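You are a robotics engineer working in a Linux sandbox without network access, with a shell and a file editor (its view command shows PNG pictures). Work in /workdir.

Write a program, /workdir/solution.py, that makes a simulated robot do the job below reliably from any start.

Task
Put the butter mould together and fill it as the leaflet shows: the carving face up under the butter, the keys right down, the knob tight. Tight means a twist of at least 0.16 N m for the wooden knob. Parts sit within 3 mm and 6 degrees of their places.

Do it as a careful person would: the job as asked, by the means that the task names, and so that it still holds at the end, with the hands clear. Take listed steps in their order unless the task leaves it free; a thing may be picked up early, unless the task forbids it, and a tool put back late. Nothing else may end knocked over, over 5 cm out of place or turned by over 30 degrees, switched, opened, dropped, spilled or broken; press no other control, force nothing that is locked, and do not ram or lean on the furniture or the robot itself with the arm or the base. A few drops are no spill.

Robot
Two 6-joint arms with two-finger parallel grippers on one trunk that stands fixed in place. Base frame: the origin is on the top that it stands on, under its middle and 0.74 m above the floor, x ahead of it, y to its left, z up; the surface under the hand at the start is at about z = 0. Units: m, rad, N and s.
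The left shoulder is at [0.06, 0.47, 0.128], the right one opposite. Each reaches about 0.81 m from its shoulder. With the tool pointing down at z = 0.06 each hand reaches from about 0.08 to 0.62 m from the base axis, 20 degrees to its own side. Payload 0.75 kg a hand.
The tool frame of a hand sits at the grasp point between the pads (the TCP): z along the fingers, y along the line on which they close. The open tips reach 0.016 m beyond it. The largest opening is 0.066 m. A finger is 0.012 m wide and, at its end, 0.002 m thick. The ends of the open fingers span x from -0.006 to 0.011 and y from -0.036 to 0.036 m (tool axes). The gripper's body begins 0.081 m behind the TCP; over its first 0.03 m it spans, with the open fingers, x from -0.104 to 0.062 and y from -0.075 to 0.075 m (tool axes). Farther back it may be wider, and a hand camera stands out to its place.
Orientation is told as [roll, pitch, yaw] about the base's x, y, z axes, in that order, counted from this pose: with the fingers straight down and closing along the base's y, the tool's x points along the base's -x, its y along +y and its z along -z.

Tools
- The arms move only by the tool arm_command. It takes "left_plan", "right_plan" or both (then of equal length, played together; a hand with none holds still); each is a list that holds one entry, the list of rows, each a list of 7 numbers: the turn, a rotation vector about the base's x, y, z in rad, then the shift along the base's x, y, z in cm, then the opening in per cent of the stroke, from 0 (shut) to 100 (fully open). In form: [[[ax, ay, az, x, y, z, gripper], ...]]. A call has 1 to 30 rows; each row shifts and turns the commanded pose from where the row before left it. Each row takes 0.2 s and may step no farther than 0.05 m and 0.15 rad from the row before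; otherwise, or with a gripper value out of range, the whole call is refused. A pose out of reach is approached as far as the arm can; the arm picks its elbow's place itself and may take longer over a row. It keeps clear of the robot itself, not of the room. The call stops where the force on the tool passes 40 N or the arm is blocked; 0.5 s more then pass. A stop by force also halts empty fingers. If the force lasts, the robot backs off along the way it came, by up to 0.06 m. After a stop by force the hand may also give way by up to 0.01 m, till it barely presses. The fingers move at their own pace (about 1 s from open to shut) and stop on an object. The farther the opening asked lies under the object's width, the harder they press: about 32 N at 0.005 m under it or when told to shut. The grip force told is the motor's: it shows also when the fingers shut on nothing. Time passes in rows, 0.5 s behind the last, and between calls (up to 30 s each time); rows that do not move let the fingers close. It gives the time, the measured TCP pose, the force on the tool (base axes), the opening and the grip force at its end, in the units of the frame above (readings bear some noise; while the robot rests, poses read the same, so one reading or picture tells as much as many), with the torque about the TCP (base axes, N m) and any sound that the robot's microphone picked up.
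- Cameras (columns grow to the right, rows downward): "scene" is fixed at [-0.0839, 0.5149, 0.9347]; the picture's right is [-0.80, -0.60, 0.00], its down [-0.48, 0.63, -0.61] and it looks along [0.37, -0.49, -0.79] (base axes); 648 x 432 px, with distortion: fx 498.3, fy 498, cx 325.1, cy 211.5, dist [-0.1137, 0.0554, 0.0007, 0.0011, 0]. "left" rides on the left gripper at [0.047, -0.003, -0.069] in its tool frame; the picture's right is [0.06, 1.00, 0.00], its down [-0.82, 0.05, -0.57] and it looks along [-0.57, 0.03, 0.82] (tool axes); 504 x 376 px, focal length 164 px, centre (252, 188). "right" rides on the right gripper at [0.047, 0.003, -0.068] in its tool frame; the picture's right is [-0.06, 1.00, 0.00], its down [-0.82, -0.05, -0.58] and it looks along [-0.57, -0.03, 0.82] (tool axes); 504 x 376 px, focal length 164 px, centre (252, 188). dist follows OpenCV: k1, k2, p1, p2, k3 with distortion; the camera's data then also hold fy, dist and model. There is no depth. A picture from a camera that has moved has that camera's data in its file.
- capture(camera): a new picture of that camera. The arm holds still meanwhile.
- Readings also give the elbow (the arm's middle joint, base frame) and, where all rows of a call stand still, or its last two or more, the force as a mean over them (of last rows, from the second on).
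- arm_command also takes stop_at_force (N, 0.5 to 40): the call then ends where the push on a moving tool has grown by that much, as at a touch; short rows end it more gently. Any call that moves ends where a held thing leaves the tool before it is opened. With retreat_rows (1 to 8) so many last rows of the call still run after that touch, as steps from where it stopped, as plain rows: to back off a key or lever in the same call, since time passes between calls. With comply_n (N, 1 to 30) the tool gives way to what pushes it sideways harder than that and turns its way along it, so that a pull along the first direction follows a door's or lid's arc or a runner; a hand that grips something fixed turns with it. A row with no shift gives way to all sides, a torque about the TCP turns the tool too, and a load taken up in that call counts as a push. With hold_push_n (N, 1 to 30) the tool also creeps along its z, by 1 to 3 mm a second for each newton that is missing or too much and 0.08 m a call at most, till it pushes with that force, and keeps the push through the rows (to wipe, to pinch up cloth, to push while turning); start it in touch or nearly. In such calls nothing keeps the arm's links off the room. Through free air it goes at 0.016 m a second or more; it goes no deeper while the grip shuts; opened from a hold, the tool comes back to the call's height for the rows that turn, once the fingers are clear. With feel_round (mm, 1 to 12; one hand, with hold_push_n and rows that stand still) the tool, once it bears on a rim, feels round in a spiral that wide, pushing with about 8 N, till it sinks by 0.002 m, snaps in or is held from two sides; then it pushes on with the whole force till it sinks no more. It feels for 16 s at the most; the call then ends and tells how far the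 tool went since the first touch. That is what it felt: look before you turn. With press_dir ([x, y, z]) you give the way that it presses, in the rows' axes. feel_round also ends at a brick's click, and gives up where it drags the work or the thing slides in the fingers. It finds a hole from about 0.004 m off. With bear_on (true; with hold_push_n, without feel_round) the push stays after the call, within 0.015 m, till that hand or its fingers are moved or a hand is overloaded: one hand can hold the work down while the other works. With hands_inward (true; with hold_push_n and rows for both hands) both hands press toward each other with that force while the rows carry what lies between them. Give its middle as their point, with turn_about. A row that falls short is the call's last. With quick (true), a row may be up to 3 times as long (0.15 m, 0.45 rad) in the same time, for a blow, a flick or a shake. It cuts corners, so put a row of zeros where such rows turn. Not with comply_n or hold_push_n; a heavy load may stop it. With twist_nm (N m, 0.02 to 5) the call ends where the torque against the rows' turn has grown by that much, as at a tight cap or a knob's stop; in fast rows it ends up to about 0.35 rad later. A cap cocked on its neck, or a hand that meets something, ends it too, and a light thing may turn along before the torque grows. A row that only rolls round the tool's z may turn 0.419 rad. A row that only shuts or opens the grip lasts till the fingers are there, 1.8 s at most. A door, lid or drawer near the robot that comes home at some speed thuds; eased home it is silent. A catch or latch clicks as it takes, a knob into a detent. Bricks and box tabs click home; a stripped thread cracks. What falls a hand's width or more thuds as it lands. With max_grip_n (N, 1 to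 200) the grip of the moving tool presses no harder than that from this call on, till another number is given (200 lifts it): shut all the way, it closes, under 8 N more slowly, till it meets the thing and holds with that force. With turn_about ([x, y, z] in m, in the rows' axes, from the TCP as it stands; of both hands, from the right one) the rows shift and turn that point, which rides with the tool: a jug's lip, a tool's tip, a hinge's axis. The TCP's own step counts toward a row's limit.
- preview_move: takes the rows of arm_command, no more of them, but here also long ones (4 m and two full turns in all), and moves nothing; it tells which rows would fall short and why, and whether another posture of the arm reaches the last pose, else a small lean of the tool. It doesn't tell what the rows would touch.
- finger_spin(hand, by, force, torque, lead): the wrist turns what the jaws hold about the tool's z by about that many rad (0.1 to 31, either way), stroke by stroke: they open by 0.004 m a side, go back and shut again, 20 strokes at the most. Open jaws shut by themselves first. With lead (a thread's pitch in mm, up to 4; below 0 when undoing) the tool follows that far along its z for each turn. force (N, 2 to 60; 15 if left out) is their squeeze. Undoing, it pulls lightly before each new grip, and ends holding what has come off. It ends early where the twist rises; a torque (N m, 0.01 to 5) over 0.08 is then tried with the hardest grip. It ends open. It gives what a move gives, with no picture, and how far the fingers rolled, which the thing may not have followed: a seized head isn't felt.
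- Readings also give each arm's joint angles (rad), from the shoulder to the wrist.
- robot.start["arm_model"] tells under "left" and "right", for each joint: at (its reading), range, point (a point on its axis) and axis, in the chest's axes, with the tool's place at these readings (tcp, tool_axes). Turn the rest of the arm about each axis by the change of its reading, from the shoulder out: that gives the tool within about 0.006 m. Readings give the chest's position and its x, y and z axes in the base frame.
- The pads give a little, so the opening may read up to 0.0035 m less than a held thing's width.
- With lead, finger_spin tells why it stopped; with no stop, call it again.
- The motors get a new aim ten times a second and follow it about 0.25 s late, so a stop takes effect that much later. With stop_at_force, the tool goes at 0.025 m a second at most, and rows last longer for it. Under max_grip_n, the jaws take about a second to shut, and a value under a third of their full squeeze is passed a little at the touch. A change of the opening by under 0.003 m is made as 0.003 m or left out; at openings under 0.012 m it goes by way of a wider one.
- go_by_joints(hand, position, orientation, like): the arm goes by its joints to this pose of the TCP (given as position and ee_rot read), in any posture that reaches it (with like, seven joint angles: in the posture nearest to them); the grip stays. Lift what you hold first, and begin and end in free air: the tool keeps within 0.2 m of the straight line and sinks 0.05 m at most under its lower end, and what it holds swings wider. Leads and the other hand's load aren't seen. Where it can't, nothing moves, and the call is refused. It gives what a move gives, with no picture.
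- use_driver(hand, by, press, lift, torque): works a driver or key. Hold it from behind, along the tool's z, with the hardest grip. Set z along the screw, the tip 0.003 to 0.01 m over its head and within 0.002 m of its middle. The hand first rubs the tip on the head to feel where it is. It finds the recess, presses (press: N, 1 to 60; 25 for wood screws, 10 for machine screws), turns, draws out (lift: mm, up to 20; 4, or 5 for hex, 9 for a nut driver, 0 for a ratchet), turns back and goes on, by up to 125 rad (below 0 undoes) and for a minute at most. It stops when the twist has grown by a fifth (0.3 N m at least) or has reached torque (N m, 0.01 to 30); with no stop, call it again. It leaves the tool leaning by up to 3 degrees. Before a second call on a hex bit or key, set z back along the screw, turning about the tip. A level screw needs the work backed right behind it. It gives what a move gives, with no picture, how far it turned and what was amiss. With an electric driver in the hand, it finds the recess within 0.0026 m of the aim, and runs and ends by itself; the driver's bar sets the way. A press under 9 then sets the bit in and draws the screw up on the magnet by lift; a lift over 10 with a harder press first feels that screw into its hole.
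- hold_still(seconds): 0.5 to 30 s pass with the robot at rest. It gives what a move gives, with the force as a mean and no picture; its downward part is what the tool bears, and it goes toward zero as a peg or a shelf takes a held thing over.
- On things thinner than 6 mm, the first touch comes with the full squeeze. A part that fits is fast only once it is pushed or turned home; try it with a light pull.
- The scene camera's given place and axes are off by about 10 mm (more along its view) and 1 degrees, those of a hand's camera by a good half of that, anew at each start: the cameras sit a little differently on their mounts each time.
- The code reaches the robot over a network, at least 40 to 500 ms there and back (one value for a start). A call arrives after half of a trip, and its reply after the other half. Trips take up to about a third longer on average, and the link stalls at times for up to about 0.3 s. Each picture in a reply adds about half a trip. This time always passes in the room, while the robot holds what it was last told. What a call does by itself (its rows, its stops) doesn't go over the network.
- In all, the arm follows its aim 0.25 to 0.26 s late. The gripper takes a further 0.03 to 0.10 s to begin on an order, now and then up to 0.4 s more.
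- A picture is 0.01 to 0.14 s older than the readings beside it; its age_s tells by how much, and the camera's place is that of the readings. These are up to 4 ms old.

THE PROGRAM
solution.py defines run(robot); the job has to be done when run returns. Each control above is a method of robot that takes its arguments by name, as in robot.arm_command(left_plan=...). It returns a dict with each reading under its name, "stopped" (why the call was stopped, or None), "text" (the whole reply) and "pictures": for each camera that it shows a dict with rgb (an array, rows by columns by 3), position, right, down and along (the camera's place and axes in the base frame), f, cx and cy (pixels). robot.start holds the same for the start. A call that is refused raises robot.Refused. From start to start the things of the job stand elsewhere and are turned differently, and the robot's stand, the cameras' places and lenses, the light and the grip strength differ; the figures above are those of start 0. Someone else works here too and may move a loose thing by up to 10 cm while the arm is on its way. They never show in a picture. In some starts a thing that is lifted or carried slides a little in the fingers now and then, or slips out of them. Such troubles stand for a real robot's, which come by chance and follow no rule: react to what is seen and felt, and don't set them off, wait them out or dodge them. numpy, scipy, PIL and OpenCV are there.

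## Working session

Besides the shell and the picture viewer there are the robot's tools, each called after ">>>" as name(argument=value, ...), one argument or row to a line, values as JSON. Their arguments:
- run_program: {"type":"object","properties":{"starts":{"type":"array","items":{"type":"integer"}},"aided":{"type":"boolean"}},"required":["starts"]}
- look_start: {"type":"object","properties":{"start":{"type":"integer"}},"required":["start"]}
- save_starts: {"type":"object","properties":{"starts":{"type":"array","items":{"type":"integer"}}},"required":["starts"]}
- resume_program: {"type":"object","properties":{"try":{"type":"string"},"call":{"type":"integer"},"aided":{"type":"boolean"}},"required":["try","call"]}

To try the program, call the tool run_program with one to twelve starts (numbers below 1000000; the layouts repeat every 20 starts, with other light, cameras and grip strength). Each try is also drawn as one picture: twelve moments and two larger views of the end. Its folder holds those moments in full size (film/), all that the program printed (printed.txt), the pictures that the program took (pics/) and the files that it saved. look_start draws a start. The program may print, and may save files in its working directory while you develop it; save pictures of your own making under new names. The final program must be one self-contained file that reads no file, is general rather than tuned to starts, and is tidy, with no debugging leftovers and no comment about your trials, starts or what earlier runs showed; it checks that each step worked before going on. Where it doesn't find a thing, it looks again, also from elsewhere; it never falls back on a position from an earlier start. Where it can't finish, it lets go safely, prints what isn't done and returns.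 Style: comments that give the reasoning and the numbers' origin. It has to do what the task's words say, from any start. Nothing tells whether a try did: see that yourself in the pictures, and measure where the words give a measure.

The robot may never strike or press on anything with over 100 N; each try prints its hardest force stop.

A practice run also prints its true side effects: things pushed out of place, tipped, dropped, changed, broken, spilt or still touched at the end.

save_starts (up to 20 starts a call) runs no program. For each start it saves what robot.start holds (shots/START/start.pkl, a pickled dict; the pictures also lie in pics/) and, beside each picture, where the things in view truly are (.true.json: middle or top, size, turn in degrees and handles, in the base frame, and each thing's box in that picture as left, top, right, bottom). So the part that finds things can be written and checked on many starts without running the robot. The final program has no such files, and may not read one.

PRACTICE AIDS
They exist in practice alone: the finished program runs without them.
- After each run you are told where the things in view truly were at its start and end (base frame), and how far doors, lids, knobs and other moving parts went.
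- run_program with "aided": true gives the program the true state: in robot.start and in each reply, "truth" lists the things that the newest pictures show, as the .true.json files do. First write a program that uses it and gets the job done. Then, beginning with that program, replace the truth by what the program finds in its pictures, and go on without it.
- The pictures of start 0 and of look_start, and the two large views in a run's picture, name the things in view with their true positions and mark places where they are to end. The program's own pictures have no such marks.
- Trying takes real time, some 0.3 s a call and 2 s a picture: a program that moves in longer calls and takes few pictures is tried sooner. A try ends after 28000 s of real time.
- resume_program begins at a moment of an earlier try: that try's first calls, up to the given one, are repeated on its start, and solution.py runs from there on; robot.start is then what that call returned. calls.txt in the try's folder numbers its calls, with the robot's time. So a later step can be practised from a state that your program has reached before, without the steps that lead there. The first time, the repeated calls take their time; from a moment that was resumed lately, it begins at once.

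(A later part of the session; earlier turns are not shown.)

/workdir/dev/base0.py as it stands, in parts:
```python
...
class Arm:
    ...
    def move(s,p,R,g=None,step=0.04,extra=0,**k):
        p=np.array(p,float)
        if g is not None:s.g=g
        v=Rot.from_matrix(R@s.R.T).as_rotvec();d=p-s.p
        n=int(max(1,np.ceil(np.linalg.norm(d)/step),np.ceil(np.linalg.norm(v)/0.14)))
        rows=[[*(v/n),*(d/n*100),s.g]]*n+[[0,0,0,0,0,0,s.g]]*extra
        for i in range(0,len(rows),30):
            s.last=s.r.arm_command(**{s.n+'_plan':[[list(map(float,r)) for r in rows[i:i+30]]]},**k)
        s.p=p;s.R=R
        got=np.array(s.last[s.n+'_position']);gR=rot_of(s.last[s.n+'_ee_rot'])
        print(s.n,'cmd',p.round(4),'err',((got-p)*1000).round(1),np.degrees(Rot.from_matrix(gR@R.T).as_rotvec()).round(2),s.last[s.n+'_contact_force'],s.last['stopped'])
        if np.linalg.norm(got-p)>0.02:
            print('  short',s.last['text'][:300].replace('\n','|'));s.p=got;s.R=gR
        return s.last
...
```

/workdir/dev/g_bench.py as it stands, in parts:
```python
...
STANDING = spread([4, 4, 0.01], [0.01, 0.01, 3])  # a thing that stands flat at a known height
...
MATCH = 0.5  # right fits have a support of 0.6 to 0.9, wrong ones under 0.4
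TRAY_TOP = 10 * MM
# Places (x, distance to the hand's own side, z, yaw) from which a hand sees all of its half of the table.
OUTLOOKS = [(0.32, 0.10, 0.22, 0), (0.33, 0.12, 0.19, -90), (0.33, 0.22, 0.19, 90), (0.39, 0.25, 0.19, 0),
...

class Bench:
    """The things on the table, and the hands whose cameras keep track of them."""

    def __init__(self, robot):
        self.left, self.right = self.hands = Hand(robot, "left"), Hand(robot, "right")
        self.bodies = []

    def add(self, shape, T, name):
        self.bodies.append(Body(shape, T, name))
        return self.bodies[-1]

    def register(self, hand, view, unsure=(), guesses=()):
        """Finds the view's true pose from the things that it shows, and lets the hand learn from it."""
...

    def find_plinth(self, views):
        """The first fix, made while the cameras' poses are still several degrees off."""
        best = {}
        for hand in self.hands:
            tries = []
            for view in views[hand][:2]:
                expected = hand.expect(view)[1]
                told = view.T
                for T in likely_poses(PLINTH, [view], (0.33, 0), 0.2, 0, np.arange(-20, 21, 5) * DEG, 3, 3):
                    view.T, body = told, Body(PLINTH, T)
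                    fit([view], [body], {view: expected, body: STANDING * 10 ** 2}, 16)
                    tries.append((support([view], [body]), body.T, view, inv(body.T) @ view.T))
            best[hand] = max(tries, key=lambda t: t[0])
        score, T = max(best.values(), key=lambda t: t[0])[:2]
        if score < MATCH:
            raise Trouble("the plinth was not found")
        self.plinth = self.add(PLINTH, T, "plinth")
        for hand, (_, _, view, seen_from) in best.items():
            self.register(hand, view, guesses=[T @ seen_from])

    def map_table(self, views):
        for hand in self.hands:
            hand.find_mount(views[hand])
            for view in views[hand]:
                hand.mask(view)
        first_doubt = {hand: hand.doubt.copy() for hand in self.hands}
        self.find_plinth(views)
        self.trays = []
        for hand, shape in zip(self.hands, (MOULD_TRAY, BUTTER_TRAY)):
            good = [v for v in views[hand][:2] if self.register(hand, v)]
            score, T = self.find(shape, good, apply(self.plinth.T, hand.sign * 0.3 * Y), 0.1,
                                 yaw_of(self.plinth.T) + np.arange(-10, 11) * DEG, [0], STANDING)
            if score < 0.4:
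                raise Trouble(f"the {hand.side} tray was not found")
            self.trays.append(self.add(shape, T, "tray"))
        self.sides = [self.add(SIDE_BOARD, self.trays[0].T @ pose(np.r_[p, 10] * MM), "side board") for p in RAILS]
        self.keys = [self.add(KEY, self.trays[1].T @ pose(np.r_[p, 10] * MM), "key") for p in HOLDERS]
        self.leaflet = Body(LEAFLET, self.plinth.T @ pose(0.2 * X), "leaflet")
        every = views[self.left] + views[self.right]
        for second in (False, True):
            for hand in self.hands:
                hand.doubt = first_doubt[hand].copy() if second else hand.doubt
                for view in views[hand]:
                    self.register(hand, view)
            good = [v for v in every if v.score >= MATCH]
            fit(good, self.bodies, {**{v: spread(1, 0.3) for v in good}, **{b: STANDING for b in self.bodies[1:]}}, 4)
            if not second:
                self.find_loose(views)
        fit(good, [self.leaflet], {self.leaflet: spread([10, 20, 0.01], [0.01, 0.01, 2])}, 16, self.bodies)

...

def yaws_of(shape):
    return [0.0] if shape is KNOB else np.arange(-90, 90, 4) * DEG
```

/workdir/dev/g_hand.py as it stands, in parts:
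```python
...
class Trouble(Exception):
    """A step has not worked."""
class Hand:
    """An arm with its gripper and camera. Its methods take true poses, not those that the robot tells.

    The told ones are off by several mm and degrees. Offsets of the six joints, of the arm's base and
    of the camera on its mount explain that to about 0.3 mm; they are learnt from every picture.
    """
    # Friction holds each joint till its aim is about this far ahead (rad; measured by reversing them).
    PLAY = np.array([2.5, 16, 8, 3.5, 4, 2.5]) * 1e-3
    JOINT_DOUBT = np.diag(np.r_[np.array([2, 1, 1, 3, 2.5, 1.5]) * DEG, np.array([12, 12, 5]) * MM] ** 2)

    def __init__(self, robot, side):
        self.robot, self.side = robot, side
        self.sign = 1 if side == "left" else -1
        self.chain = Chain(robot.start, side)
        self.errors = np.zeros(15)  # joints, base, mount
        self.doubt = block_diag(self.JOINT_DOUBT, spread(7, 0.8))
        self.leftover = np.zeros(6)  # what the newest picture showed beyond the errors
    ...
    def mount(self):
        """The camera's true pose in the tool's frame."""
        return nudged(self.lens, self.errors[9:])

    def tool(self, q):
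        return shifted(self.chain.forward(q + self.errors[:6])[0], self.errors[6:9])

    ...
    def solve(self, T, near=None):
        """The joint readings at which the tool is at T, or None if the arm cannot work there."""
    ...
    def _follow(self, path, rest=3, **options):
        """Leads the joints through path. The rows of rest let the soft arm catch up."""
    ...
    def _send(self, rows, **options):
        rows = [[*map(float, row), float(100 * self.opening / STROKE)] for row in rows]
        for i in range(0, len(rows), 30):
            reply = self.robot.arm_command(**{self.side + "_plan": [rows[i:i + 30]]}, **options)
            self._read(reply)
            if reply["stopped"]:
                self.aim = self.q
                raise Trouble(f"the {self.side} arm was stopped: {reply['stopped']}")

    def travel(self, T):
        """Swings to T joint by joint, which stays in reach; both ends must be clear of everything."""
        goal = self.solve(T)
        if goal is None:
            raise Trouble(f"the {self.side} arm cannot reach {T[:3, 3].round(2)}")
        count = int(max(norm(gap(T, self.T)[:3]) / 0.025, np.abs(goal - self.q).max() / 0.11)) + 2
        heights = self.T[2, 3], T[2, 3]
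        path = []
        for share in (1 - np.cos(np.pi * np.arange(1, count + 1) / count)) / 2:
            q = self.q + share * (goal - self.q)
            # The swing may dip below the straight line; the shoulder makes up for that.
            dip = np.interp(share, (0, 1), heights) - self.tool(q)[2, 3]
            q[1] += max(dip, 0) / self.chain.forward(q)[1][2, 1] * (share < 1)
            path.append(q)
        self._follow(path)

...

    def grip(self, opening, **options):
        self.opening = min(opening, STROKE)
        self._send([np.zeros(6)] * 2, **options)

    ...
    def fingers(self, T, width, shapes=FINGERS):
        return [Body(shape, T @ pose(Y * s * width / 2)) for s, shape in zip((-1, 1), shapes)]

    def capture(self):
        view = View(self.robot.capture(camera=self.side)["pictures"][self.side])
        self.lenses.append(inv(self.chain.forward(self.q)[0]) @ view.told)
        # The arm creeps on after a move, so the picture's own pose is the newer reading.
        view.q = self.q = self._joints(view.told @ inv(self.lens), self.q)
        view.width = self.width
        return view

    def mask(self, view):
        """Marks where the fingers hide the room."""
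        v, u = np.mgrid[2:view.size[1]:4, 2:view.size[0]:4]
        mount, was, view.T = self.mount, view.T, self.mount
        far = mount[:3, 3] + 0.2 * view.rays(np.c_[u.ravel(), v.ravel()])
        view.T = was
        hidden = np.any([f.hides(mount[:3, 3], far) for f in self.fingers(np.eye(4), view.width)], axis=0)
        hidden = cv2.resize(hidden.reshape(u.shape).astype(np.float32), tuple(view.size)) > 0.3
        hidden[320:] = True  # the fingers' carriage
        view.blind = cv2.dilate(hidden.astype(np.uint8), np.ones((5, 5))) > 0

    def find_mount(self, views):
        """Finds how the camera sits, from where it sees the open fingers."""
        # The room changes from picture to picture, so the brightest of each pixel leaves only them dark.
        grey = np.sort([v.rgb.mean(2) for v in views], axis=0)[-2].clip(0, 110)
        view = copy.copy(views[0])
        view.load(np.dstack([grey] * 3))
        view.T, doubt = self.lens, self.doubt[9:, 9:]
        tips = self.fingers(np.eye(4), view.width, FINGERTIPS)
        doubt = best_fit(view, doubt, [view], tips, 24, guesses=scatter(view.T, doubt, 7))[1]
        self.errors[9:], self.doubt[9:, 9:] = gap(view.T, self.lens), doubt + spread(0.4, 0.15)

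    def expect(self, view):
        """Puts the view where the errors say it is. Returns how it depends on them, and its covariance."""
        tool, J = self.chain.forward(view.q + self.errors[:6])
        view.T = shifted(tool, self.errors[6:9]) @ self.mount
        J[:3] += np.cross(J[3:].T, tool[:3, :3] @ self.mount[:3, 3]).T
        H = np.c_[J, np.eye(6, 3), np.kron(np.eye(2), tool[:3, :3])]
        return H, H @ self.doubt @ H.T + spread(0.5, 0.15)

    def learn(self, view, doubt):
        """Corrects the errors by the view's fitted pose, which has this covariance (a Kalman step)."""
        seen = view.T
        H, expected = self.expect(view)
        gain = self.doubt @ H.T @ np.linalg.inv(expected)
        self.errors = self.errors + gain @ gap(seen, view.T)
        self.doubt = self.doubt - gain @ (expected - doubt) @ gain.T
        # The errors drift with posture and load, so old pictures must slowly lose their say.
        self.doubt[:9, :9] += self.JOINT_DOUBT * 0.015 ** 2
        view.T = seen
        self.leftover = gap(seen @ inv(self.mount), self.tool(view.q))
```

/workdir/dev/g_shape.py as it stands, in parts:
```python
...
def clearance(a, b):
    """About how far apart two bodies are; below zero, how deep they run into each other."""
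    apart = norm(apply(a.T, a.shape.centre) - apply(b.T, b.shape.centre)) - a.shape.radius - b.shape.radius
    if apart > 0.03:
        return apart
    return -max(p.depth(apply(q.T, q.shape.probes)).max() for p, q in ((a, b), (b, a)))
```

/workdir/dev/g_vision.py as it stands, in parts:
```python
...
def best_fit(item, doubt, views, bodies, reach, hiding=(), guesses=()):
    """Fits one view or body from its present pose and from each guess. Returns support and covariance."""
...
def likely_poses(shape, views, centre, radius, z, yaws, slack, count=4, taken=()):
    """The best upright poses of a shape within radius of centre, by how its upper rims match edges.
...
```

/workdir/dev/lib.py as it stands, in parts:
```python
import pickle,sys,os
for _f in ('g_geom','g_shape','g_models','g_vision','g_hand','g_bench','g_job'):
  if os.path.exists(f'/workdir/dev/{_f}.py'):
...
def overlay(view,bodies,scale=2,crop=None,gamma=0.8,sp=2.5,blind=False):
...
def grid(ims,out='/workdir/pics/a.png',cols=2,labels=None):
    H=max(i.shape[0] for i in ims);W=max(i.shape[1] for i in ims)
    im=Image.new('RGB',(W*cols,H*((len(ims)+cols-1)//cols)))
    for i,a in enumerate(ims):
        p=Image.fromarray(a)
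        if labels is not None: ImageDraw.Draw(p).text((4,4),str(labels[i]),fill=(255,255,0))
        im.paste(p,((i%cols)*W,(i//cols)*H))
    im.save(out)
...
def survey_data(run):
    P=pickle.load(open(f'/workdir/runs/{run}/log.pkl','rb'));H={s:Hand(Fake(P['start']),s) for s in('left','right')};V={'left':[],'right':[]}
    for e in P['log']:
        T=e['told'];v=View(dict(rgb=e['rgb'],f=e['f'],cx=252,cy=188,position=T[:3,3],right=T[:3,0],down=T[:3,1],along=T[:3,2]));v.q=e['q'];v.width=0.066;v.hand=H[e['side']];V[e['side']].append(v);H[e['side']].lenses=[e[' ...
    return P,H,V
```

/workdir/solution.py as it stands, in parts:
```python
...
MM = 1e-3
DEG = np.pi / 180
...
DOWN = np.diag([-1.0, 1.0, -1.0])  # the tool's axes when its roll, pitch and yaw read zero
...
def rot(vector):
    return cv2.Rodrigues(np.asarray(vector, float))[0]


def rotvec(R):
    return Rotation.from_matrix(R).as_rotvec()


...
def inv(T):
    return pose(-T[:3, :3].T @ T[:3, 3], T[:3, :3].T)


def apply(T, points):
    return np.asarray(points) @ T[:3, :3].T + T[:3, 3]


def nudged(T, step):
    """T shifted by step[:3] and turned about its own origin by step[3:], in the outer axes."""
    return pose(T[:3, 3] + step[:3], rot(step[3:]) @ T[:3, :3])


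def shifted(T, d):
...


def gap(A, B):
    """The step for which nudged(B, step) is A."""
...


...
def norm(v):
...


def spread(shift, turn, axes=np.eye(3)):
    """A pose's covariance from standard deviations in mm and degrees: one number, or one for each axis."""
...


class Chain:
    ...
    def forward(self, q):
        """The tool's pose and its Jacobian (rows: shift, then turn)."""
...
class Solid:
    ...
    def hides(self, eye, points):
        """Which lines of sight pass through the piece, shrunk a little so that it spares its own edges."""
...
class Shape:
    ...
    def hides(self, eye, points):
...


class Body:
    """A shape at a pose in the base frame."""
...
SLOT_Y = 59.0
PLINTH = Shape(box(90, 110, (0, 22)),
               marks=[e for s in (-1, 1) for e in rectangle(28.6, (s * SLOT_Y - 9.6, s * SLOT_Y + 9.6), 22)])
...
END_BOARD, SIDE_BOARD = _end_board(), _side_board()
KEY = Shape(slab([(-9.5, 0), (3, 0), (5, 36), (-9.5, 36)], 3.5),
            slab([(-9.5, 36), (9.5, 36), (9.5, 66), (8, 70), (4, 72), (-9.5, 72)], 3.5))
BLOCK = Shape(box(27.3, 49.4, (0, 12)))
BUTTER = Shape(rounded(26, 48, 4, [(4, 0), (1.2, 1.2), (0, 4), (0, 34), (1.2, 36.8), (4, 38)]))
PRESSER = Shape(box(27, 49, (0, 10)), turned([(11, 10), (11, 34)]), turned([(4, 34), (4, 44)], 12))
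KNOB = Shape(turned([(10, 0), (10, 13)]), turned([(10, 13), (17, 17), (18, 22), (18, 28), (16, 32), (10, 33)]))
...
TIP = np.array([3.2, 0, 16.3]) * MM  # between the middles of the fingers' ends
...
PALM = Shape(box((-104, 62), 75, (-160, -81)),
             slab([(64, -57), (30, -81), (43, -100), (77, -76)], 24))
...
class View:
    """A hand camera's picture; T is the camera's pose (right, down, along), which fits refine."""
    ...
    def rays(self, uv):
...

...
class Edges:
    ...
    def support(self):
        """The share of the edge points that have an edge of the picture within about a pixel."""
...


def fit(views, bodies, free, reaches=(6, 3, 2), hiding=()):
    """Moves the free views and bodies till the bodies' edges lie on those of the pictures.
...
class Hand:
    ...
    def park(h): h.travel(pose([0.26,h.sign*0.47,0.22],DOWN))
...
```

View /workdir/pics/a.png

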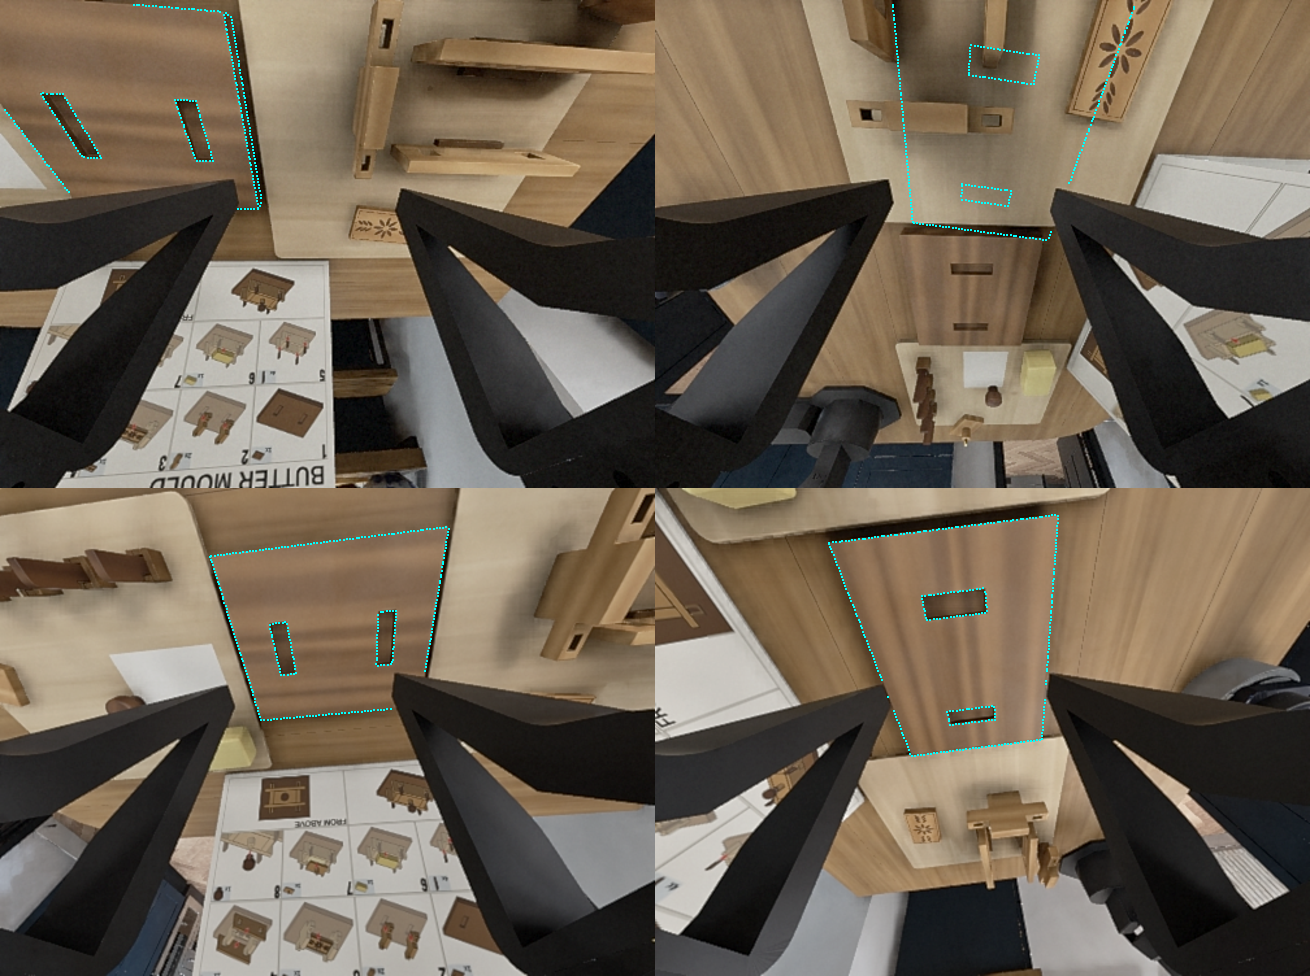

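```bash
cd /workdir; python3 - <<'E'
p='dev/g_hand.py';s=open(p).read()
a=s.index("    def travel(self, T):");b=s.index("    def grip(")
s=s[:a]+'''    def _reach(self, T, near=None):
        q = self.solve(T, near)
        if q is None:
            raise Trouble(f"the {self.side} arm cannot reach {T[:3, 3].round(2)}")
        return q

    def raised(self, q, height):
        """q with the shoulder lifted till the tool is at least that high, which never leaves the reach."""
        q = q.copy()
        for _ in range(3):
            q[1] += max(height - self.tool(q)[2, 3], 0) / self.chain.forward(q)[1][2, 1]
        return q

    def travel(self, T):
        """Rises, swings over joint by joint and sinks to T; the way up from both ends must be clear."""
        goal = self._reach(T)
        stops = [self.q, self.raised(self.q, self.CARRY), self.raised(goal, self.CARRY), goal]
        path = []
        for leg, (a, b) in enumerate(zip(stops, stops[1:])):
            count = int(max(norm(gap(self.tool(a), self.tool(b))[:3]) / 0.025, np.abs(b - a).max() / 0.11)) + 2
            for share in (1 - np.cos(np.pi * np.arange(1, count + 1) / count)) / 2:
                if norm(b - a) > 1e-3:
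                    path.append(self.raised(a + share * (b - a), self.CARRY if leg == 1 else 0))
        self._follow(path)

    def move(self, T, pace=0.012, rest=2, **options):
        """Goes straight to T, by about pace in each row."""
        here, step = self.T, gap(T, self.T)
        count = int(max(norm(step[:3]) / pace, norm(step[3:]) / 0.1)) + 1
        path = [self.q]
        for i in range(count):
            path.append(self._reach(nudged(here, step * (i + 1) / count), path[-1]))
        self._follow(path[1:], rest, **options)

    def miss(self, T):
        """How far the load's foot, or else the fingertips, still have to go till the tool is at T."""
        point = self.hold[:3, 3] if self.load else TIP
        return apply(T, point) - apply(self.T, point)

    def _step(self, T):
        # Going a little short keeps a joint from overshooting and having to come back through its play.
        self._follow([self.q + 0.8 * (self._reach(T, self.q) - self.q)], rest=1)

    def trim(self, T, slack, rounds=8):
        """Closes in on T till it is missed by less than slack (mm sideways, mm in height)."""
        for _ in range(rounds):
            miss = self.miss(T) / MM
            if norm(miss[:2]) < slack[0] and abs(miss[2]) < slack[1]:
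                return True
            self._step(T)
        return False

    def feed(self, T, way, stride=2 * MM, give=7 * MM):
        """Creeps along way to T and keeps on that line. Returns how far short of T it was held up.

        The force readings drown in friction, but the soft arm yields about 1 mm for each newton:
        a touch shows as steps that get nowhere, and give limits the push.
        """
        sag, lost = self.sag, 0.0
        left = self.miss(T) @ way
        for _ in range(int(3 * left / stride) + 12):
            if left < 0.4 * MM or lost > give:
                break
            step = min(stride, left + 0.5 * MM)
            self._step(shifted(T, (step - left) * way))
            gained, left = left - self.miss(T) @ way, self.miss(T) @ way
            lost = max(lost + 0.8 * step - gained, 0) if gained < 0.3 * step else 0.0
            sag = sag if lost else self.sag
        self.sag = sag  # what the touch has added is no sag
        return left

'''+s[b:]
s=s.replace("""    JOINT_DOUBT =""","""    CARRY = 0.19  # at this height of the tool, any load clears the mould
    JOINT_DOUBT =""")
a=s.index("    def mask(self, view):");b=s.index("    def find_mount(")
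s=s[:a]+'''    def mask(self, view, load=False):
        """Marks where the fingers, and with load also what they hold, hide the room."""
        v, u = np.mgrid[1:view.size[1]:3, 1:view.size[0]:3]
        mount, was, view.T = self.mount, view.T, self.mount
        far = mount[:3, 3] + 0.3 * view.rays(np.c_[u.ravel(), v.ravel()])
        view.T = was
        near = self.fingers(np.eye(4), view.width) + ([Body(self.load.shape, self.hold)] if load else [])
        hidden = np.any([body.hides(mount[:3, 3], far) for body in near], axis=0)
        hidden = cv2.resize(hidden.reshape(u.shape).astype(np.float32), tuple(view.size)) > 0.3
        hidden[320:] = True  # the fingers' carriage
        view.blind = cv2.dilate(hidden.astype(np.uint8), np.ones((3, 3))) > 0

'''+s[b:]
s=s.replace('''        view.T = seen
        self.leftover = gap(seen @ inv(self.mount), self.tool(view.q))
''','''        view.T = seen
        self.trust(view)

    def trust(self, view):
        """Takes the view's fitted pose as the truth for the moves that follow."""
        self.leftover = gap(view.T @ inv(self.mount), self.tool(view.q))
''')
open(p,'w').write(s)

p='dev/g_bench.py';s=open(p).read()
a=s.index("# Places (x, distance");b=s.index("class Bench:")
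s=s[:a]+'''# From these places a hand sees the plinth (the first two) and all of its own tray: how far ahead of
# the plinth and to the hand's own side of it, how high, and the tool's yaw and lean toward the middle.
OUTLOOKS = [(-0.02, 0.09, 0.21, 0, 20), (0, 0.10, 0.19, -90, 10), (0, 0.19, 0.19, 90, 10), (0.055, 0.23, 0.19, 0, 5),
            (-0.065, 0.25, 0.20, 0, 0), (0.025, 0.28, 0.19, -90, 0), (0.025, 0.46, 0.19, -90, 0),
            (0.065, 0.42, 0.19, 0, 0), (-0.065, 0.44, 0.20, 0, 0)]
MIDDLE = np.array([0.33, 0, 0])  # of the space that both arms reach


'''+s[b:]
a=s.index("    def find_plinth(");b=s.index("        first_doubt =")
s=s[:a]+'''    def park(self, hand):
        hand.travel(pose([0.26, hand.sign * 0.47, 0.22], DOWN))

    def glance(self, hand, centre, outlook):
        ahead, aside, height, yaw, lean = outlook
        R = rot(X * -hand.sign * lean * DEG) @ rot(Z * hand.sign * yaw * DEG) @ DOWN
        hand.travel(pose([centre[0] + ahead, centre[1] + hand.sign * aside, height], R))
        view = hand.capture()
        hand.mask(view)
        return view

    def spot_plinth(self, hand, view):
        """The plinth in one picture, whose pose may be several degrees off: support, its pose, the view's."""
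        expected = hand.expect(view)[1]
        told, tries = view.T, []
        for T in likely_poses(PLINTH, [view], MIDDLE, 0.2, 0, np.arange(-20, 21, 5) * DEG, 3):
            view.T, body = told, Body(PLINTH, T)
            fit([view], [body], {view: expected, body: STANDING * 10 ** 2}, 16)
            tries.append((support([view], [body]), body.T, view, view.T))
        return max(tries, key=lambda t: t[0])

    def survey(self):
        """Finds the plinth roughly, then has each hand look over its half of the table."""
        for hand in self.hands:
            self.park(hand)
        for hand in self.hands:
            for outlook in OUTLOOKS[:2]:
                score, T = self.spot_plinth(hand, self.glance(hand, MIDDLE, outlook))[:2]
                if score >= MATCH:
                    break
            if score >= MATCH:
                break
            self.park(hand)
        else:
            raise Trouble("the plinth was not found")
        views = {}
        for hand in sorted(self.hands, key=lambda h: h is not hand):
            views[hand] = [self.glance(hand, T[:3, 3], outlook) for outlook in OUTLOOKS]
            self.park(hand)
        self.map_table(views)

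    def map_table(self, views):
        for hand in self.hands:
            hand.find_mount(views[hand])
            for view in views[hand]:
                hand.mask(view)
'''+s[b:]
s=s.replace('''        self.find_plinth(views)
''','''        fixes = [max((self.spot_plinth(hand, v) for v in views[hand][:2]), key=lambda t: t[0]) for hand in self.hands]
        self.plinth = self.add(PLINTH, nudged(fixes[0][1], gap(fixes[1][1], fixes[0][1]) / 2), "plinth")
        for hand, (_, T, view, seen_from) in zip(self.hands, fixes):
            self.register(hand, view, guesses=[self.plinth.T @ inv(T) @ seen_from])
        self.mould = [self.plinth]
''')
s=s.replace('''

def yaws_of(''','''
    def look(self, hand, focus=None, anchors=()):
        """Takes a picture and updates the hand's pose, its load's, and those of the bodies in focus.

        focus maps these to their covariances. anchors are the bodies that the next move must fit.
        """
        focus, load = focus or {}, hand.load
        view = hand.capture()
        hand.mask(view)
        if load:
            hand.expect(view)
            load.T = view.T @ inv(hand.mount) @ hand.hold
            load.score = best_fit(load, spread([0.5, 2, 2], [3, 1, 1], load.T[:3, :3]), [view], [load], 6)[0]
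            seen = inv(view.T) @ load.T
            hand.hold = hand.mount @ seen
            hand.mask(view, load=True)
        self.register(hand, view, unsure=list(focus))
        others = [b for b in self.bodies if b is not load]
        for body, doubt in focus.items():
            body.score = best_fit(body, doubt, [view], [body], 6, [b for b in others if b is not body])[0]
        if anchors:
            fit([view], anchors, {view: spread(0.7, 0.2)}, 3, [b for b in others if b not in anchors])
            hand.trust(view)
        if load:
            hand.hold, load.T = hand.mount @ seen, view.T @ seen
        return view


def yaws_of(''')
open(p,'w').write(s)
E
cat > dev/g_job.py <<'E'


# ---------------------------------------------------------------- the job

class Grasp:
    """How a part is taken, across its x: the width there and the fingertips' height on it (mm).

    camera gives the cost of the camera's place along the part's y (mm), for the sake of a good view.
    """

    def __init__(self, width, height, opening, camera, force=200):
        self.width, self.height, self.opening = width * MM, height * MM, opening * MM
        self.camera, self.force = camera, force

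    def pose(self, flip, tilt):
        R = rot(X * tilt) @ rot(Z * flip * np.pi / 2) @ DOWN
        return pose(Z * self.height - R @ TIP, R)


def aside(y):
    return max(55 - abs(y), 0) / 10


def overhead(y):
    return max(abs(y) - 5, 0) / 10


GRASPS = {END_BOARD: Grasp(56, 58, 66, aside), BLOCK: Grasp(54.6, 5, 66, lambda y: 0),
          SIDE_BOARD: Grasp(12, 47, 30, overhead), KEY: Grasp(19, 60, 36, aside),
          BUTTER: Grasp(52, 28, 66, aside, 4.5), PRESSER: Grasp(22, 22, 40, aside), KNOB: Grasp(36, 21, 54, aside)}


def back(T, distance):
    """The tool's pose T, drawn back along the fingers."""
    return T @ pose(-distance * Z)


class Job(Bench):
    STANDOFF = 0.06

    def place(self, x, y, z, yaw=0.0):
        """A pose on the plinth: mm from the middle of its top."""
        return self.plinth.T @ pose(np.array([x, y, z + 22]) * MM, yaw=yaw)

    # ------------------------------------------------------------ choosing a grasp

    def strain(self, hand, poses, opening, body):
        """A cost for going through these poses of the tool: infinite if one is out of reach or not clear."""
        cost, q = 0.0, None
        for T in poses:
            q = hand.solve(T, q)
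            if q is None:
                return np.inf
            cost = max(cost, 20 * (0.75 - q[2]) + 0.0, 10 * (np.abs(q[[3, 5]]) - hand.chain.range[[3, 5], 1] + 0.3).max())
        gripper = [b for T in poses for b in (*hand.fingers(T, opening), Body(PALM, T))]
        room = min(clearance(a, b) for a in gripper for b in (*self.bodies, self.leaflet) if b is not body)
        return cost + max(8 - room / MM, 0) / 3 if room > 0 else np.inf

    def plan(self, hand, body, routes):
        """The best (cost, turn of the part's own axes, grasp, route) for taking it along one of the routes."""
        grasp, best = GRASPS[body.shape], (np.inf, None, None, None)
        options = [(grasp.pose(flip, tilt * DEG), (tilt / 30) ** 2) for flip in (-1, 1) for tilt in range(-45, 46, 5)]
        options = [(G, cost + grasp.camera((G @ hand.mount)[1, 3] / MM)) for G, cost in options]
        for G, cost in sorted(options, key=lambda option: option[1]):
            if cost >= best[0]:
                break
            there, route = min(((self.strain(hand, [Q @ G for Q in route], grasp.width + 8 * MM, body), route)
                                for route in routes), key=lambda t: t[0])
            for turn in [0] if body.shape is KEY else [0, np.pi]:
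                if cost + there < best[0]:
                    T = body.T @ pose(yaw=turn) @ G
                    here = self.strain(hand, [T, back(T, self.STANDOFF), shifted(T, 0.04 * Z)], grasp.opening, body)
                    best = min(best, (cost + there + here, turn, G, route), key=lambda t: t[0])
        return best

    # ------------------------------------------------------------ taking and leaving

    def pick(self, hand, body, routes):
        grasp = GRASPS[body.shape]
        cost, turn, G, route = self.plan(hand, body, routes)
        if cost == np.inf:
            raise Trouble(f"no way to take the {body.name}")
        body.T = body.T @ pose(yaw=turn)
        hand.opening = grasp.opening
        hand.travel(back(body.T @ G, self.STANDOFF))
        self.look(hand, {body: spread([2, 2, 0.7], [0.5, 0.5, 2])})
        hand.move(back(body.T @ G, 0.025))
        self.look(hand, {body: spread([1, 1, 0.5], [0.3, 0.3, 1])})
        hand.trim(back(body.T @ G, 0.02), (1.5, 3))
        hand.move(body.T @ G, pace=0.006)
        hand.trim(body.T @ G, (0.7, 1.5))
        hand.grip(0, max_grip_n=grasp.force)
        hand.load, hand.hold = body, inv(hand.T) @ body.T
        hand.hold[1, 3] = 0
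        hand.move(shifted(hand.T, 0.035 * Z), pace=0.006)
        self.look(hand)
        return route

    def release(self, hand):
        body = hand.load
        body.T = hand.T @ hand.hold
        hand.grip(hand.width + 10 * MM)
        hand.load = None

    # ------------------------------------------------------------ the leaflet's steps

    def set_end_board(self, side):
        hand, goal = self.left, self.place(0, side * SLOT_Y, -8)
        routes = [[goal, shifted(goal, 0.025 * Z)]]
        loose = [b for b in self.ends if b not in self.mould]
        body = min(loose, key=lambda b: self.plan(hand, b, routes)[0])
        self.pick(hand, body, routes)

        def above(height):
            return shifted(goal, height * MM * Z) @ inv(hand.hold)

        hand.travel(above(25))
        self.look(hand, anchors=self.mould)
        hand.move(above(13), pace=0.006)
        hand.trim(above(12), (0.7, 1.5))
        self.look(hand, anchors=self.mould)
        hand.trim(above(11), (0.3, 2))
        short = hand.feed(above(-3), -Z)
        self.look(hand, anchors=self.mould)
        self.release(hand)
        self.mould.append(body)
        hand.move(back(hand.T, 0.05))
        self.look(hand, {body: spread(1, 1)}, anchors=[self.plinth])

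    def steps(self):
        return [("survey", self.survey),
                ("far end board", lambda: self.set_end_board(-1)),
                ("near end board", lambda: self.set_end_board(1))]
E
cat > dev/x_dev.py <<'E'
# ---- development shim: logs, checkpoints
import pickle, io, os, time, traceback, json
CFG = json.load(open('/workdir/dev/cfg.json')) if os.path.exists('/workdir/dev/cfg.json') else {}
np.set_printoptions(linewidth=200, suppress=True, precision=2)
LOG = dict(views=[], lines=[], calls=0, truth=None, t=0, label='')
def note(*a):
    LOG['lines'].append(f"[{LOG['calls']} {LOG['t']:.0f}s] " + ' '.join(str(x) for x in a))
class Proxy:
    def __init__(s, robot): s.r = robot; s.start = robot.start; s.Refused = robot.Refused
    def __getattr__(s, name):
        def call(**k):
            try: r = getattr(s.r, name)(**k)
            except s.r.Refused as e: note('REFUSED', name, e); raise
            LOG['calls'] += 1; LOG['t'] = r.get('t', LOG['t']); LOG['reply'] = r
            if r.get('truth') is not None: LOG['truth'] = r['truth']
            if r.get('stopped'): note('STOPPED', name, r['stopped'])
            if r.get('sound') or 'ound' in r.get('text', '').replace('round', ''): note('SOUND', r.get('sound'), [l for l in r['text'].split('\n') if 'ound' in l])
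            if name not in ('arm_command', 'capture'): note(name, k, r['text'][:700].replace('\n', ' | '))
            return r
        return call
def _names(): return {id(v): k for k, v in globals().items() if isinstance(v, (Shape, type)) and k[0] != '_' and (isinstance(v, Shape) or v.__module__ == __name__)}
def dumps(o):
    N = _names(); f = io.BytesIO()
    class P(pickle.Pickler):
        def persistent_id(s, x): return 'ROBOT' if isinstance(x, Proxy) else N.get(id(x))
    P(f).dump(o); return f.getvalue()
def loads(b, robot=None):
    class U(pickle.Unpickler):
        def persistent_load(s, k): return robot if k == 'ROBOT' else globals()[k]
    return U(io.BytesIO(b)).load()
def rel(job, T):
    A = inv(job.plinth.T) @ T; R = A[:3, :3]
    if R[0, 0] < 0: R = R @ rot(Z * np.pi)
    return f'{A[:3, 3] / MM - [0, 0, 22]} {rotvec(R) / DEG}'
def wrap_method(cls, name, after):
    f = getattr(cls, name)
    def g(s, *a, **k):
        r = f(s, *a, **k); after(s, r, *a, **k); return r
    setattr(cls, name, g)
def keep(job, hand, view, tag=''):
    LOG['views'].append(dict(rgb=view.rgb, T=view.T, told=view.told, q=view.q, f=view.f, blind=np.packbits(view.blind), side=hand.side, width=view.width, call=LOG['calls'], label=LOG['label'] + tag,
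        bodies=[(b.shape, b.T, b.name) for b in job.bodies], load=job.bodies.index(hand.load) if hand.load else None, hold=hand.hold, mount=hand.mount, lens=hand.lens, truth=LOG['truth']))
def _look(s, view, hand, focus=None, anchors=(), **k):
    keep(s, hand, view)
    o = f'look#{len(LOG["views"]) - 1} {view.score:.2f} left {hand.leftover * 1000}'
    if hand.load: o += f'\n      load {hand.load.score:.2f} at {rel(s, hand.load.T)} tips {apply(inv(hand.hold), TIP) / MM} {rotvec(hand.hold[:3, :3].T @ GRASPS[hand.load.shape].pose(np.sign(hand.hold[0, 1]) * -1, 0)[:3, :3].T) / DEG}'
    for b in focus or {}: o += f'\n      {b.name} {b.score:.2f} at {rel(s, b.T)}'
    note(o)
def install():
    wrap_method(Bench, 'look', _look)
    wrap_method(Bench, 'glance', lambda s, v, hand, *a: keep(s, hand, v, ' glance'))
    wrap_method(Job, 'plan', lambda s, r, hand, body, *a, **k: note('plan', hand.side, body.name, f'{r[0]:.2f}', r[1], None if r[2] is None else f'z {r[2][:3, 2]} x {r[2][:3, 0]}'))
    for n in ('travel', 'move', 'trim', 'feed') + (('_step',) if CFG.get('steps') else ()):
        wrap_method(Hand, n, lambda s, r, T, *a, n=n, **k: note('   ' * (n == '_step') + n, s.side[0], s.miss(T) / MM, gap(T, s.T)[3:] / DEG, f'q2 {s.q[2]:.2f}', 'F', LOG['reply'].get(s.side + '_contact_force'), '' if r is None else r))
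    wrap_method(Hand, 'grip', lambda s, r, o, **k: note('grip', o, '->', s.width, LOG['reply'].get(s.side + '_grasp_force')))
def run(robot):
    install(); robot = Proxy(robot); first = 0; checks = {}
    try:
        if CFG.get('resume'):
            old = pickle.load(open(f"/workdir/runs/{CFG['resume']}/checks.pkl", 'rb')); first = CFG['first']
            job = loads(old[first][1], robot); LOG['calls'] = old[first][0]
            checks = {k: v for k, v in old.items() if k < first}
        else:
            job = Job(robot)
        for i, (name, step) in enumerate(job.steps()):
            if i < first: continue
            checks[i] = (LOG['calls'], dumps(job)); LOG['label'] = name
            if i >= CFG.get('last', 99): break
            note('=====', i, name); t = time.process_time(); step()
            print(i, name, 'from call', checks[i][0], 'to', LOG['calls'], f"t {LOG['t']:.0f} cpu {time.process_time() - t:.0f}")
            if i == 0:
                for b in job.bodies: note(b.name, rel(job, b.T), getattr(b, 'score', ''))
            checks[i + 1] = (LOG['calls'], dumps(job))
    except Exception:
        note(traceback.format_exc()); print(traceback.format_exc()[-600:])
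    open('log.txt', 'w').write('\n'.join(LOG['lines']) + '\n'); open('views.pkl', 'wb').write(dumps(LOG['views'])); pickle.dump(checks, open('checks.pkl', 'wb'))
E
cat > dev/build.py <<'E'
import sys,os,json
parts=['g_geom','g_shape','g_models','g_vision','g_hand','g_bench','g_job']
s=''.join(open(f'/workdir/dev/{p}.py').read() for p in parts if os.path.exists(f'/workdir/dev/{p}.py'))
cfg={}
for a in sys.argv[1:]:
    if '=' in a:
        k,v=a.split('=');cfg[k]=int(v) if v.lstrip('-').isdigit() else v
    else: s+='\n\n'+open(f'/workdir/dev/{a}.py').read()
s=s.replace("CFG = json.load(open('/workdir/dev/cfg.json')) if os.path.exists('/workdir/dev/cfg.json') else {}",f'CFG = {cfg!r}')
open('/workdir/solution.py','w').write(s);compile(s,'solution.py','exec');print(s.count('\n'),'lines')
E
cat >> dev/lib.py <<'E'
_src=open('/workdir/dev/x_dev.py').read()
exec(_src[_src.index('import pickle'):_src.index('def install')])
import glob
def rundir(run):
    run=str(run)
    return run if os.path.isdir(run) else (glob.glob(f'/workdir/runs/{run}')+glob.glob(f'/workdir/runs/{run}*'))[0]
def load_views(run):
    out=[]
    for e in loads(open(rundir(run)+'/views.pkl','rb').read()):
        T=e['told'];v=View(dict(rgb=e['rgb'],f=e['f'],cx=252,cy=188,position=T[:3,3],right=T[:3,0],down=T[:3,1],along=T[:3,2]))
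        v.T=e['T'];v.q=e['q'];v.width=e['width'];v.e=e;v.blind=np.unpackbits(e['blind']).reshape(v.blind.shape)>0
        v.bodies=[Body(*b) for b in e['bodies']];out.append(v)
    return out
def load_job(run,i): return loads(pickle.load(open(rundir(run)+'/checks.pkl','rb'))[i][1])
def finger_blind(v):
    h=Hand.__new__(Hand);h.lenses=[v.e['mount']];h.errors=np.zeros(15);h.mask(v)
E
cat > dev/show.py <<'E'
exec(open('/workdir/dev/lib.py').read())
# show.py run idx,idx [scale] [crop x0,y0,x1,y1] [raw]
V=load_views(sys.argv[1]);idx=[int(i) for i in sys.argv[2].split(',')];sc=float(sys.argv[3]) if len(sys.argv)>3 else 1.3
crop=tuple(map(int,sys.argv[4].split(','))) if len(sys.argv)>4 and ',' in sys.argv[4] else None
ims=[];lab=[]
for i in idx:
    v=V[i];finger_blind(v)
    if 'both' in sys.argv: ims.append(overlay(v,[],sc,crop));lab.append('')
    ims.append(overlay(v,[] if 'raw' in sys.argv else v.bodies,sc,crop));lab.append(f"{i} {v.e['label']}")
grid(ims,cols=max(1,min(len(ims),int(1990//ims[0].shape[1]) if 'both' not in sys.argv else 2)),labels=lab)
E
python3 dev/build.py x_dev steps=1
```

```text
1125 lines
```

>>> run_program(
  starts=[1,9,15],
  aided=true,
)

```text
start 1: the program ran to its end; ended at 137 s after 46 calls; force stops 0; side effects: none; picture: runs/014_start1/film.png
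truly, at the start (base frame, m): mould plinth middle [0.335, 0.015, 0.011], turned -90.0 degrees; end board middle [0.302, 0.25, 0.045], turned -90.0 degrees; side board middle [0.262, 0.38, 0.041], turned -90.0 degrees; end board middle [0.302, 0.18, 0.045], turned -90.0 degrees; side board middle [0.347, 0.38, 0.041], turned -90.0 degrees; walnut key middle [0.25, -0.155, 0.046], turned -90.0 degrees; walnut key middle [0.25, -0.215, 0.046], turned -90.0 degrees; walnut key middle [0.25, -0.275, 0.046], turned -90.0 degrees; walnut key middle [0.25, -0.335, 0.046], turned -90.0 degrees; carved block middle [0.453, 0.277, 0.016], turned 24.0 degrees; butter block middle [0.365, -0.195, 0.029], turned -90.0 degrees; presser plate middle [0.334, -0.331, 0.032], turned -70.0 degrees; wooden knob middle [0.472, -0.26, 0.027], turned -90.0 degrees; butter board middle [0.362, -0.28, 0.016], turned -90.0 degrees; mould board middle [0.362, 0.31, 0.011], turned -90.0 degrees; butter mould leaflet middle [0.636, 0.022, 0.133], turned -90.0 degrees
truly, at the end (base frame, m): mould plinth middle [0.335, 0.015, 0.011], turned -90.0 degrees; end board middle [0.302, 0.25, 0.045], turned -90.0 degrees; side board middle [0.262, 0.38, 0.041], turned -90.0 degrees; end board middle [0.302, 0.18, 0.045], turned -90.0 degrees; side board middle [0.347, 0.38, 0.041], turned -90.0 degrees; walnut key middle [0.25, -0.155, 0.046], turned -90.0 degrees; walnut key middle [0.25, -0.215, 0.046], turned -90.0 degrees; walnut key middle [0.25, -0.275, 0.046], turned -90.0 degrees; walnut key middle [0.25, -0.335, 0.046], turned -90.0 degrees; carved block middle [0.453, 0.277, 0.016], turned 24.0 degrees; butter block middle [0.365, -0.195, 0.029], turned -90.0 degrees; presser plate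 middle [0.334, -0.331, 0.032], turned -70.0 degrees; wooden knob middle [0.472, -0.26, 0.027], turned -90.0 degrees; mould board middle [0.362, 0.31, 0.011], turned -90.0 degrees; butter board middle [0.362, -0.28, 0.016], turned -90.0 degrees
Traceback (most recent call last):
  File "solution.py", line 1118, in run
    note('=====', i, name); t = time.process_time(); step()
                                                     ~~~~^^
  File "solution.py", line 840, in survey
    self.map_table(views)
    ~~~~~~~~~~~~~~^^^^^^^
  File "solution.py", line 859, in map_table
    raise Trouble(f"the {hand.side} tray was not found")
<run_path>.Trouble: the right tray was not found

start 9: the program ran to its end; ended at 115 s after 44 calls; force stops 0; side effects: none; picture: runs/014_start9/film.png
truly, at the start (base frame, m): mould plinth middle [0.335, -0.085, 0.011], turned -90.0 degrees; end board middle [0.302, 0.15, 0.045], turned -90.0 degrees; side board middle [0.262, 0.28, 0.041], turned -90.0 degrees; end board middle [0.22, 0.358, 0.045], turned 173.0 degrees; side board middle [0.347, 0.28, 0.041], turned -90.0 degrees; walnut key middle [0.251, -0.255, 0.046], turned -90.0 degrees; walnut key middle [0.25, -0.315, 0.046], turned -90.0 degrees; walnut key middle [0.25, -0.375, 0.046], turned -90.0 degrees; walnut key middle [0.25, -0.435, 0.046], turned -90.0 degrees; carved block middle [0.455, 0.205, 0.016], turned -96.0 degrees; butter block middle [0.464, -0.269, 0.029], turned 92.0 degrees; presser plate middle [0.328, -0.543, 0.032], turned -115.0 degrees; wooden knob middle [0.386, -0.362, 0.027], turned 60.0 degrees; butter board middle [0.362, -0.38, 0.016], turned -90.0 degrees; mould board middle [0.362, 0.21, 0.011], turned -90.0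 degrees; butter mould leaflet middle [0.635, -0.085, 0.133], turned -90.0 degrees
truly, at the end (base frame, m): mould plinth middle [0.335, -0.085, 0.011], turned -90.0 degrees; end board middle [0.302, 0.15, 0.045], turned -90.0 degrees; side board middle [0.262, 0.28, 0.041], turned -90.0 degrees; end board middle [0.22, 0.358, 0.045], turned 173.0 degrees; side board middle [0.347, 0.28, 0.041], turned -90.0 degrees; walnut key middle [0.251, -0.255, 0.046], turned -90.0 degrees; walnut key middle [0.25, -0.315, 0.046], turned -90.0 degrees; walnut key middle [0.25, -0.375, 0.046], turned -90.0 degrees; walnut key middle [0.25, -0.435, 0.046], turned -90.0 degrees; carved block middle [0.455, 0.205, 0.016], turned -96.0 degrees; butter block middle [0.464, -0.269, 0.029], turned 92.0 degrees; presser plate middle [0.328, -0.543, 0.032], turned -115.0 degrees; wooden knob middle [0.386, -0.362, 0.027], turned 60.0 degrees; butter board middle [0.362, -0.38, 0.016], turned -90.0 degrees; mould board middle [0.362, 0.21, 0.011], turned -90.0 degrees
Traceback (most recent call last):
  File "solution.py", line 1118, in run
    note('=====', i, name); t = time.process_time(); step()
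                                                     ~~~~^^
  File "solution.py", line 840, in survey
    self.map_table(views)
    ~~~~~~~~~~~~~~^^^^^^^
  File "solution.py", line 859, in map_table
    raise Trouble(f"the {hand.side} tray was not found")
<run_path>.Trouble: the left tray was not found

start 15: the program ran to its end; ended at 114 s after 44 calls; force stops 0; side effects: none; picture: runs/014_start15/film.png
truly, at the start (base frame, m): mould plinth middle [0.335, 0.065, 0.011], turned -90.0 degrees; end board middle [0.302, 0.3, 0.045], turned -90.0 degrees; side board middle [0.262, 0.43, 0.041], turned -90.0 degrees; end board middle [0.302, 0.23, 0.045], turned -90.0 degrees; side board middle [0.347, 0.43, 0.041], turned -90.0 degrees; walnut key middle [0.251, -0.105, 0.046], turned -90.0 degrees; walnut key middle [0.25, -0.165, 0.046], turned -90.0 degrees; walnut key middle [0.25, -0.225, 0.046], turned -90.0 degrees; walnut key middle [0.25, -0.285, 0.046], turned -90.0 degrees; carved block middle [0.499, 0.428, 0.016], turned -57.0 degrees; butter block middle [0.393, -0.087, 0.029], turned 180.0 degrees; presser plate middle [0.328, -0.394, 0.032], turned -164.0 degrees; wooden knob middle [0.442, -0.22, 0.027], turned -108.0 degrees; butter board middle [0.362, -0.23, 0.016], turned -90.0 degrees; mould board middle [0.362, 0.36, 0.011], turned -90.0 degrees; butter mould leaflet middle [0.638, 0.076, 0.133], turned -90.0 degrees
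truly, at the end (base frame, m): mould plinth middle [0.335, 0.065, 0.011], turned -90.0 degrees; end board middle [0.302, 0.3, 0.045], turned -90.0 degrees; side board middle [0.262, 0.43, 0.041], turned -90.0 degrees; end board middle [0.302, 0.23, 0.045], turned -90.0 degrees; side board middle [0.347, 0.43, 0.041], turned -90.0 degrees; walnut key middle [0.251, -0.105, 0.046], turned -90.0 degrees; walnut key middle [0.25, -0.165, 0.046], turned -90.0 degrees; walnut key middle [0.25, -0.225, 0.046], turned -90.0 degrees; walnut key middle [0.25, -0.285, 0.046], turned -90.0 degrees; carved block middle [0.499, 0.428, 0.016], turned -57.0 degrees; butter block middle [0.393, -0.087, 0.029], turned 180.0 degrees; presser plate middle [0.328, -0.394, 0.032], turned -164.0 degrees; wooden knob middle [0.442, -0.22, 0.027], turned -108.0 degrees; mould board middle [0.362, 0.36, 0.011], turned -90.0 degrees; butter board middle [0.362, -0.23, 0.016], turned -90.0 degrees
Traceback (most recent call last):
  File "solution.py", line 1118, in run
    note('=====', i, name); t = time.process_time(); step()
                                                     ~~~~^^
  File "solution.py", line 840, in survey
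    self.map_table(views)
    ~~~~~~~~~~~~~~^^^^^^^
  File "solution.py", line 859, in map_table
    raise Trouble(f"the {hand.side} tray was not found")
<run_path>.Trouble: the left tray was not found
```

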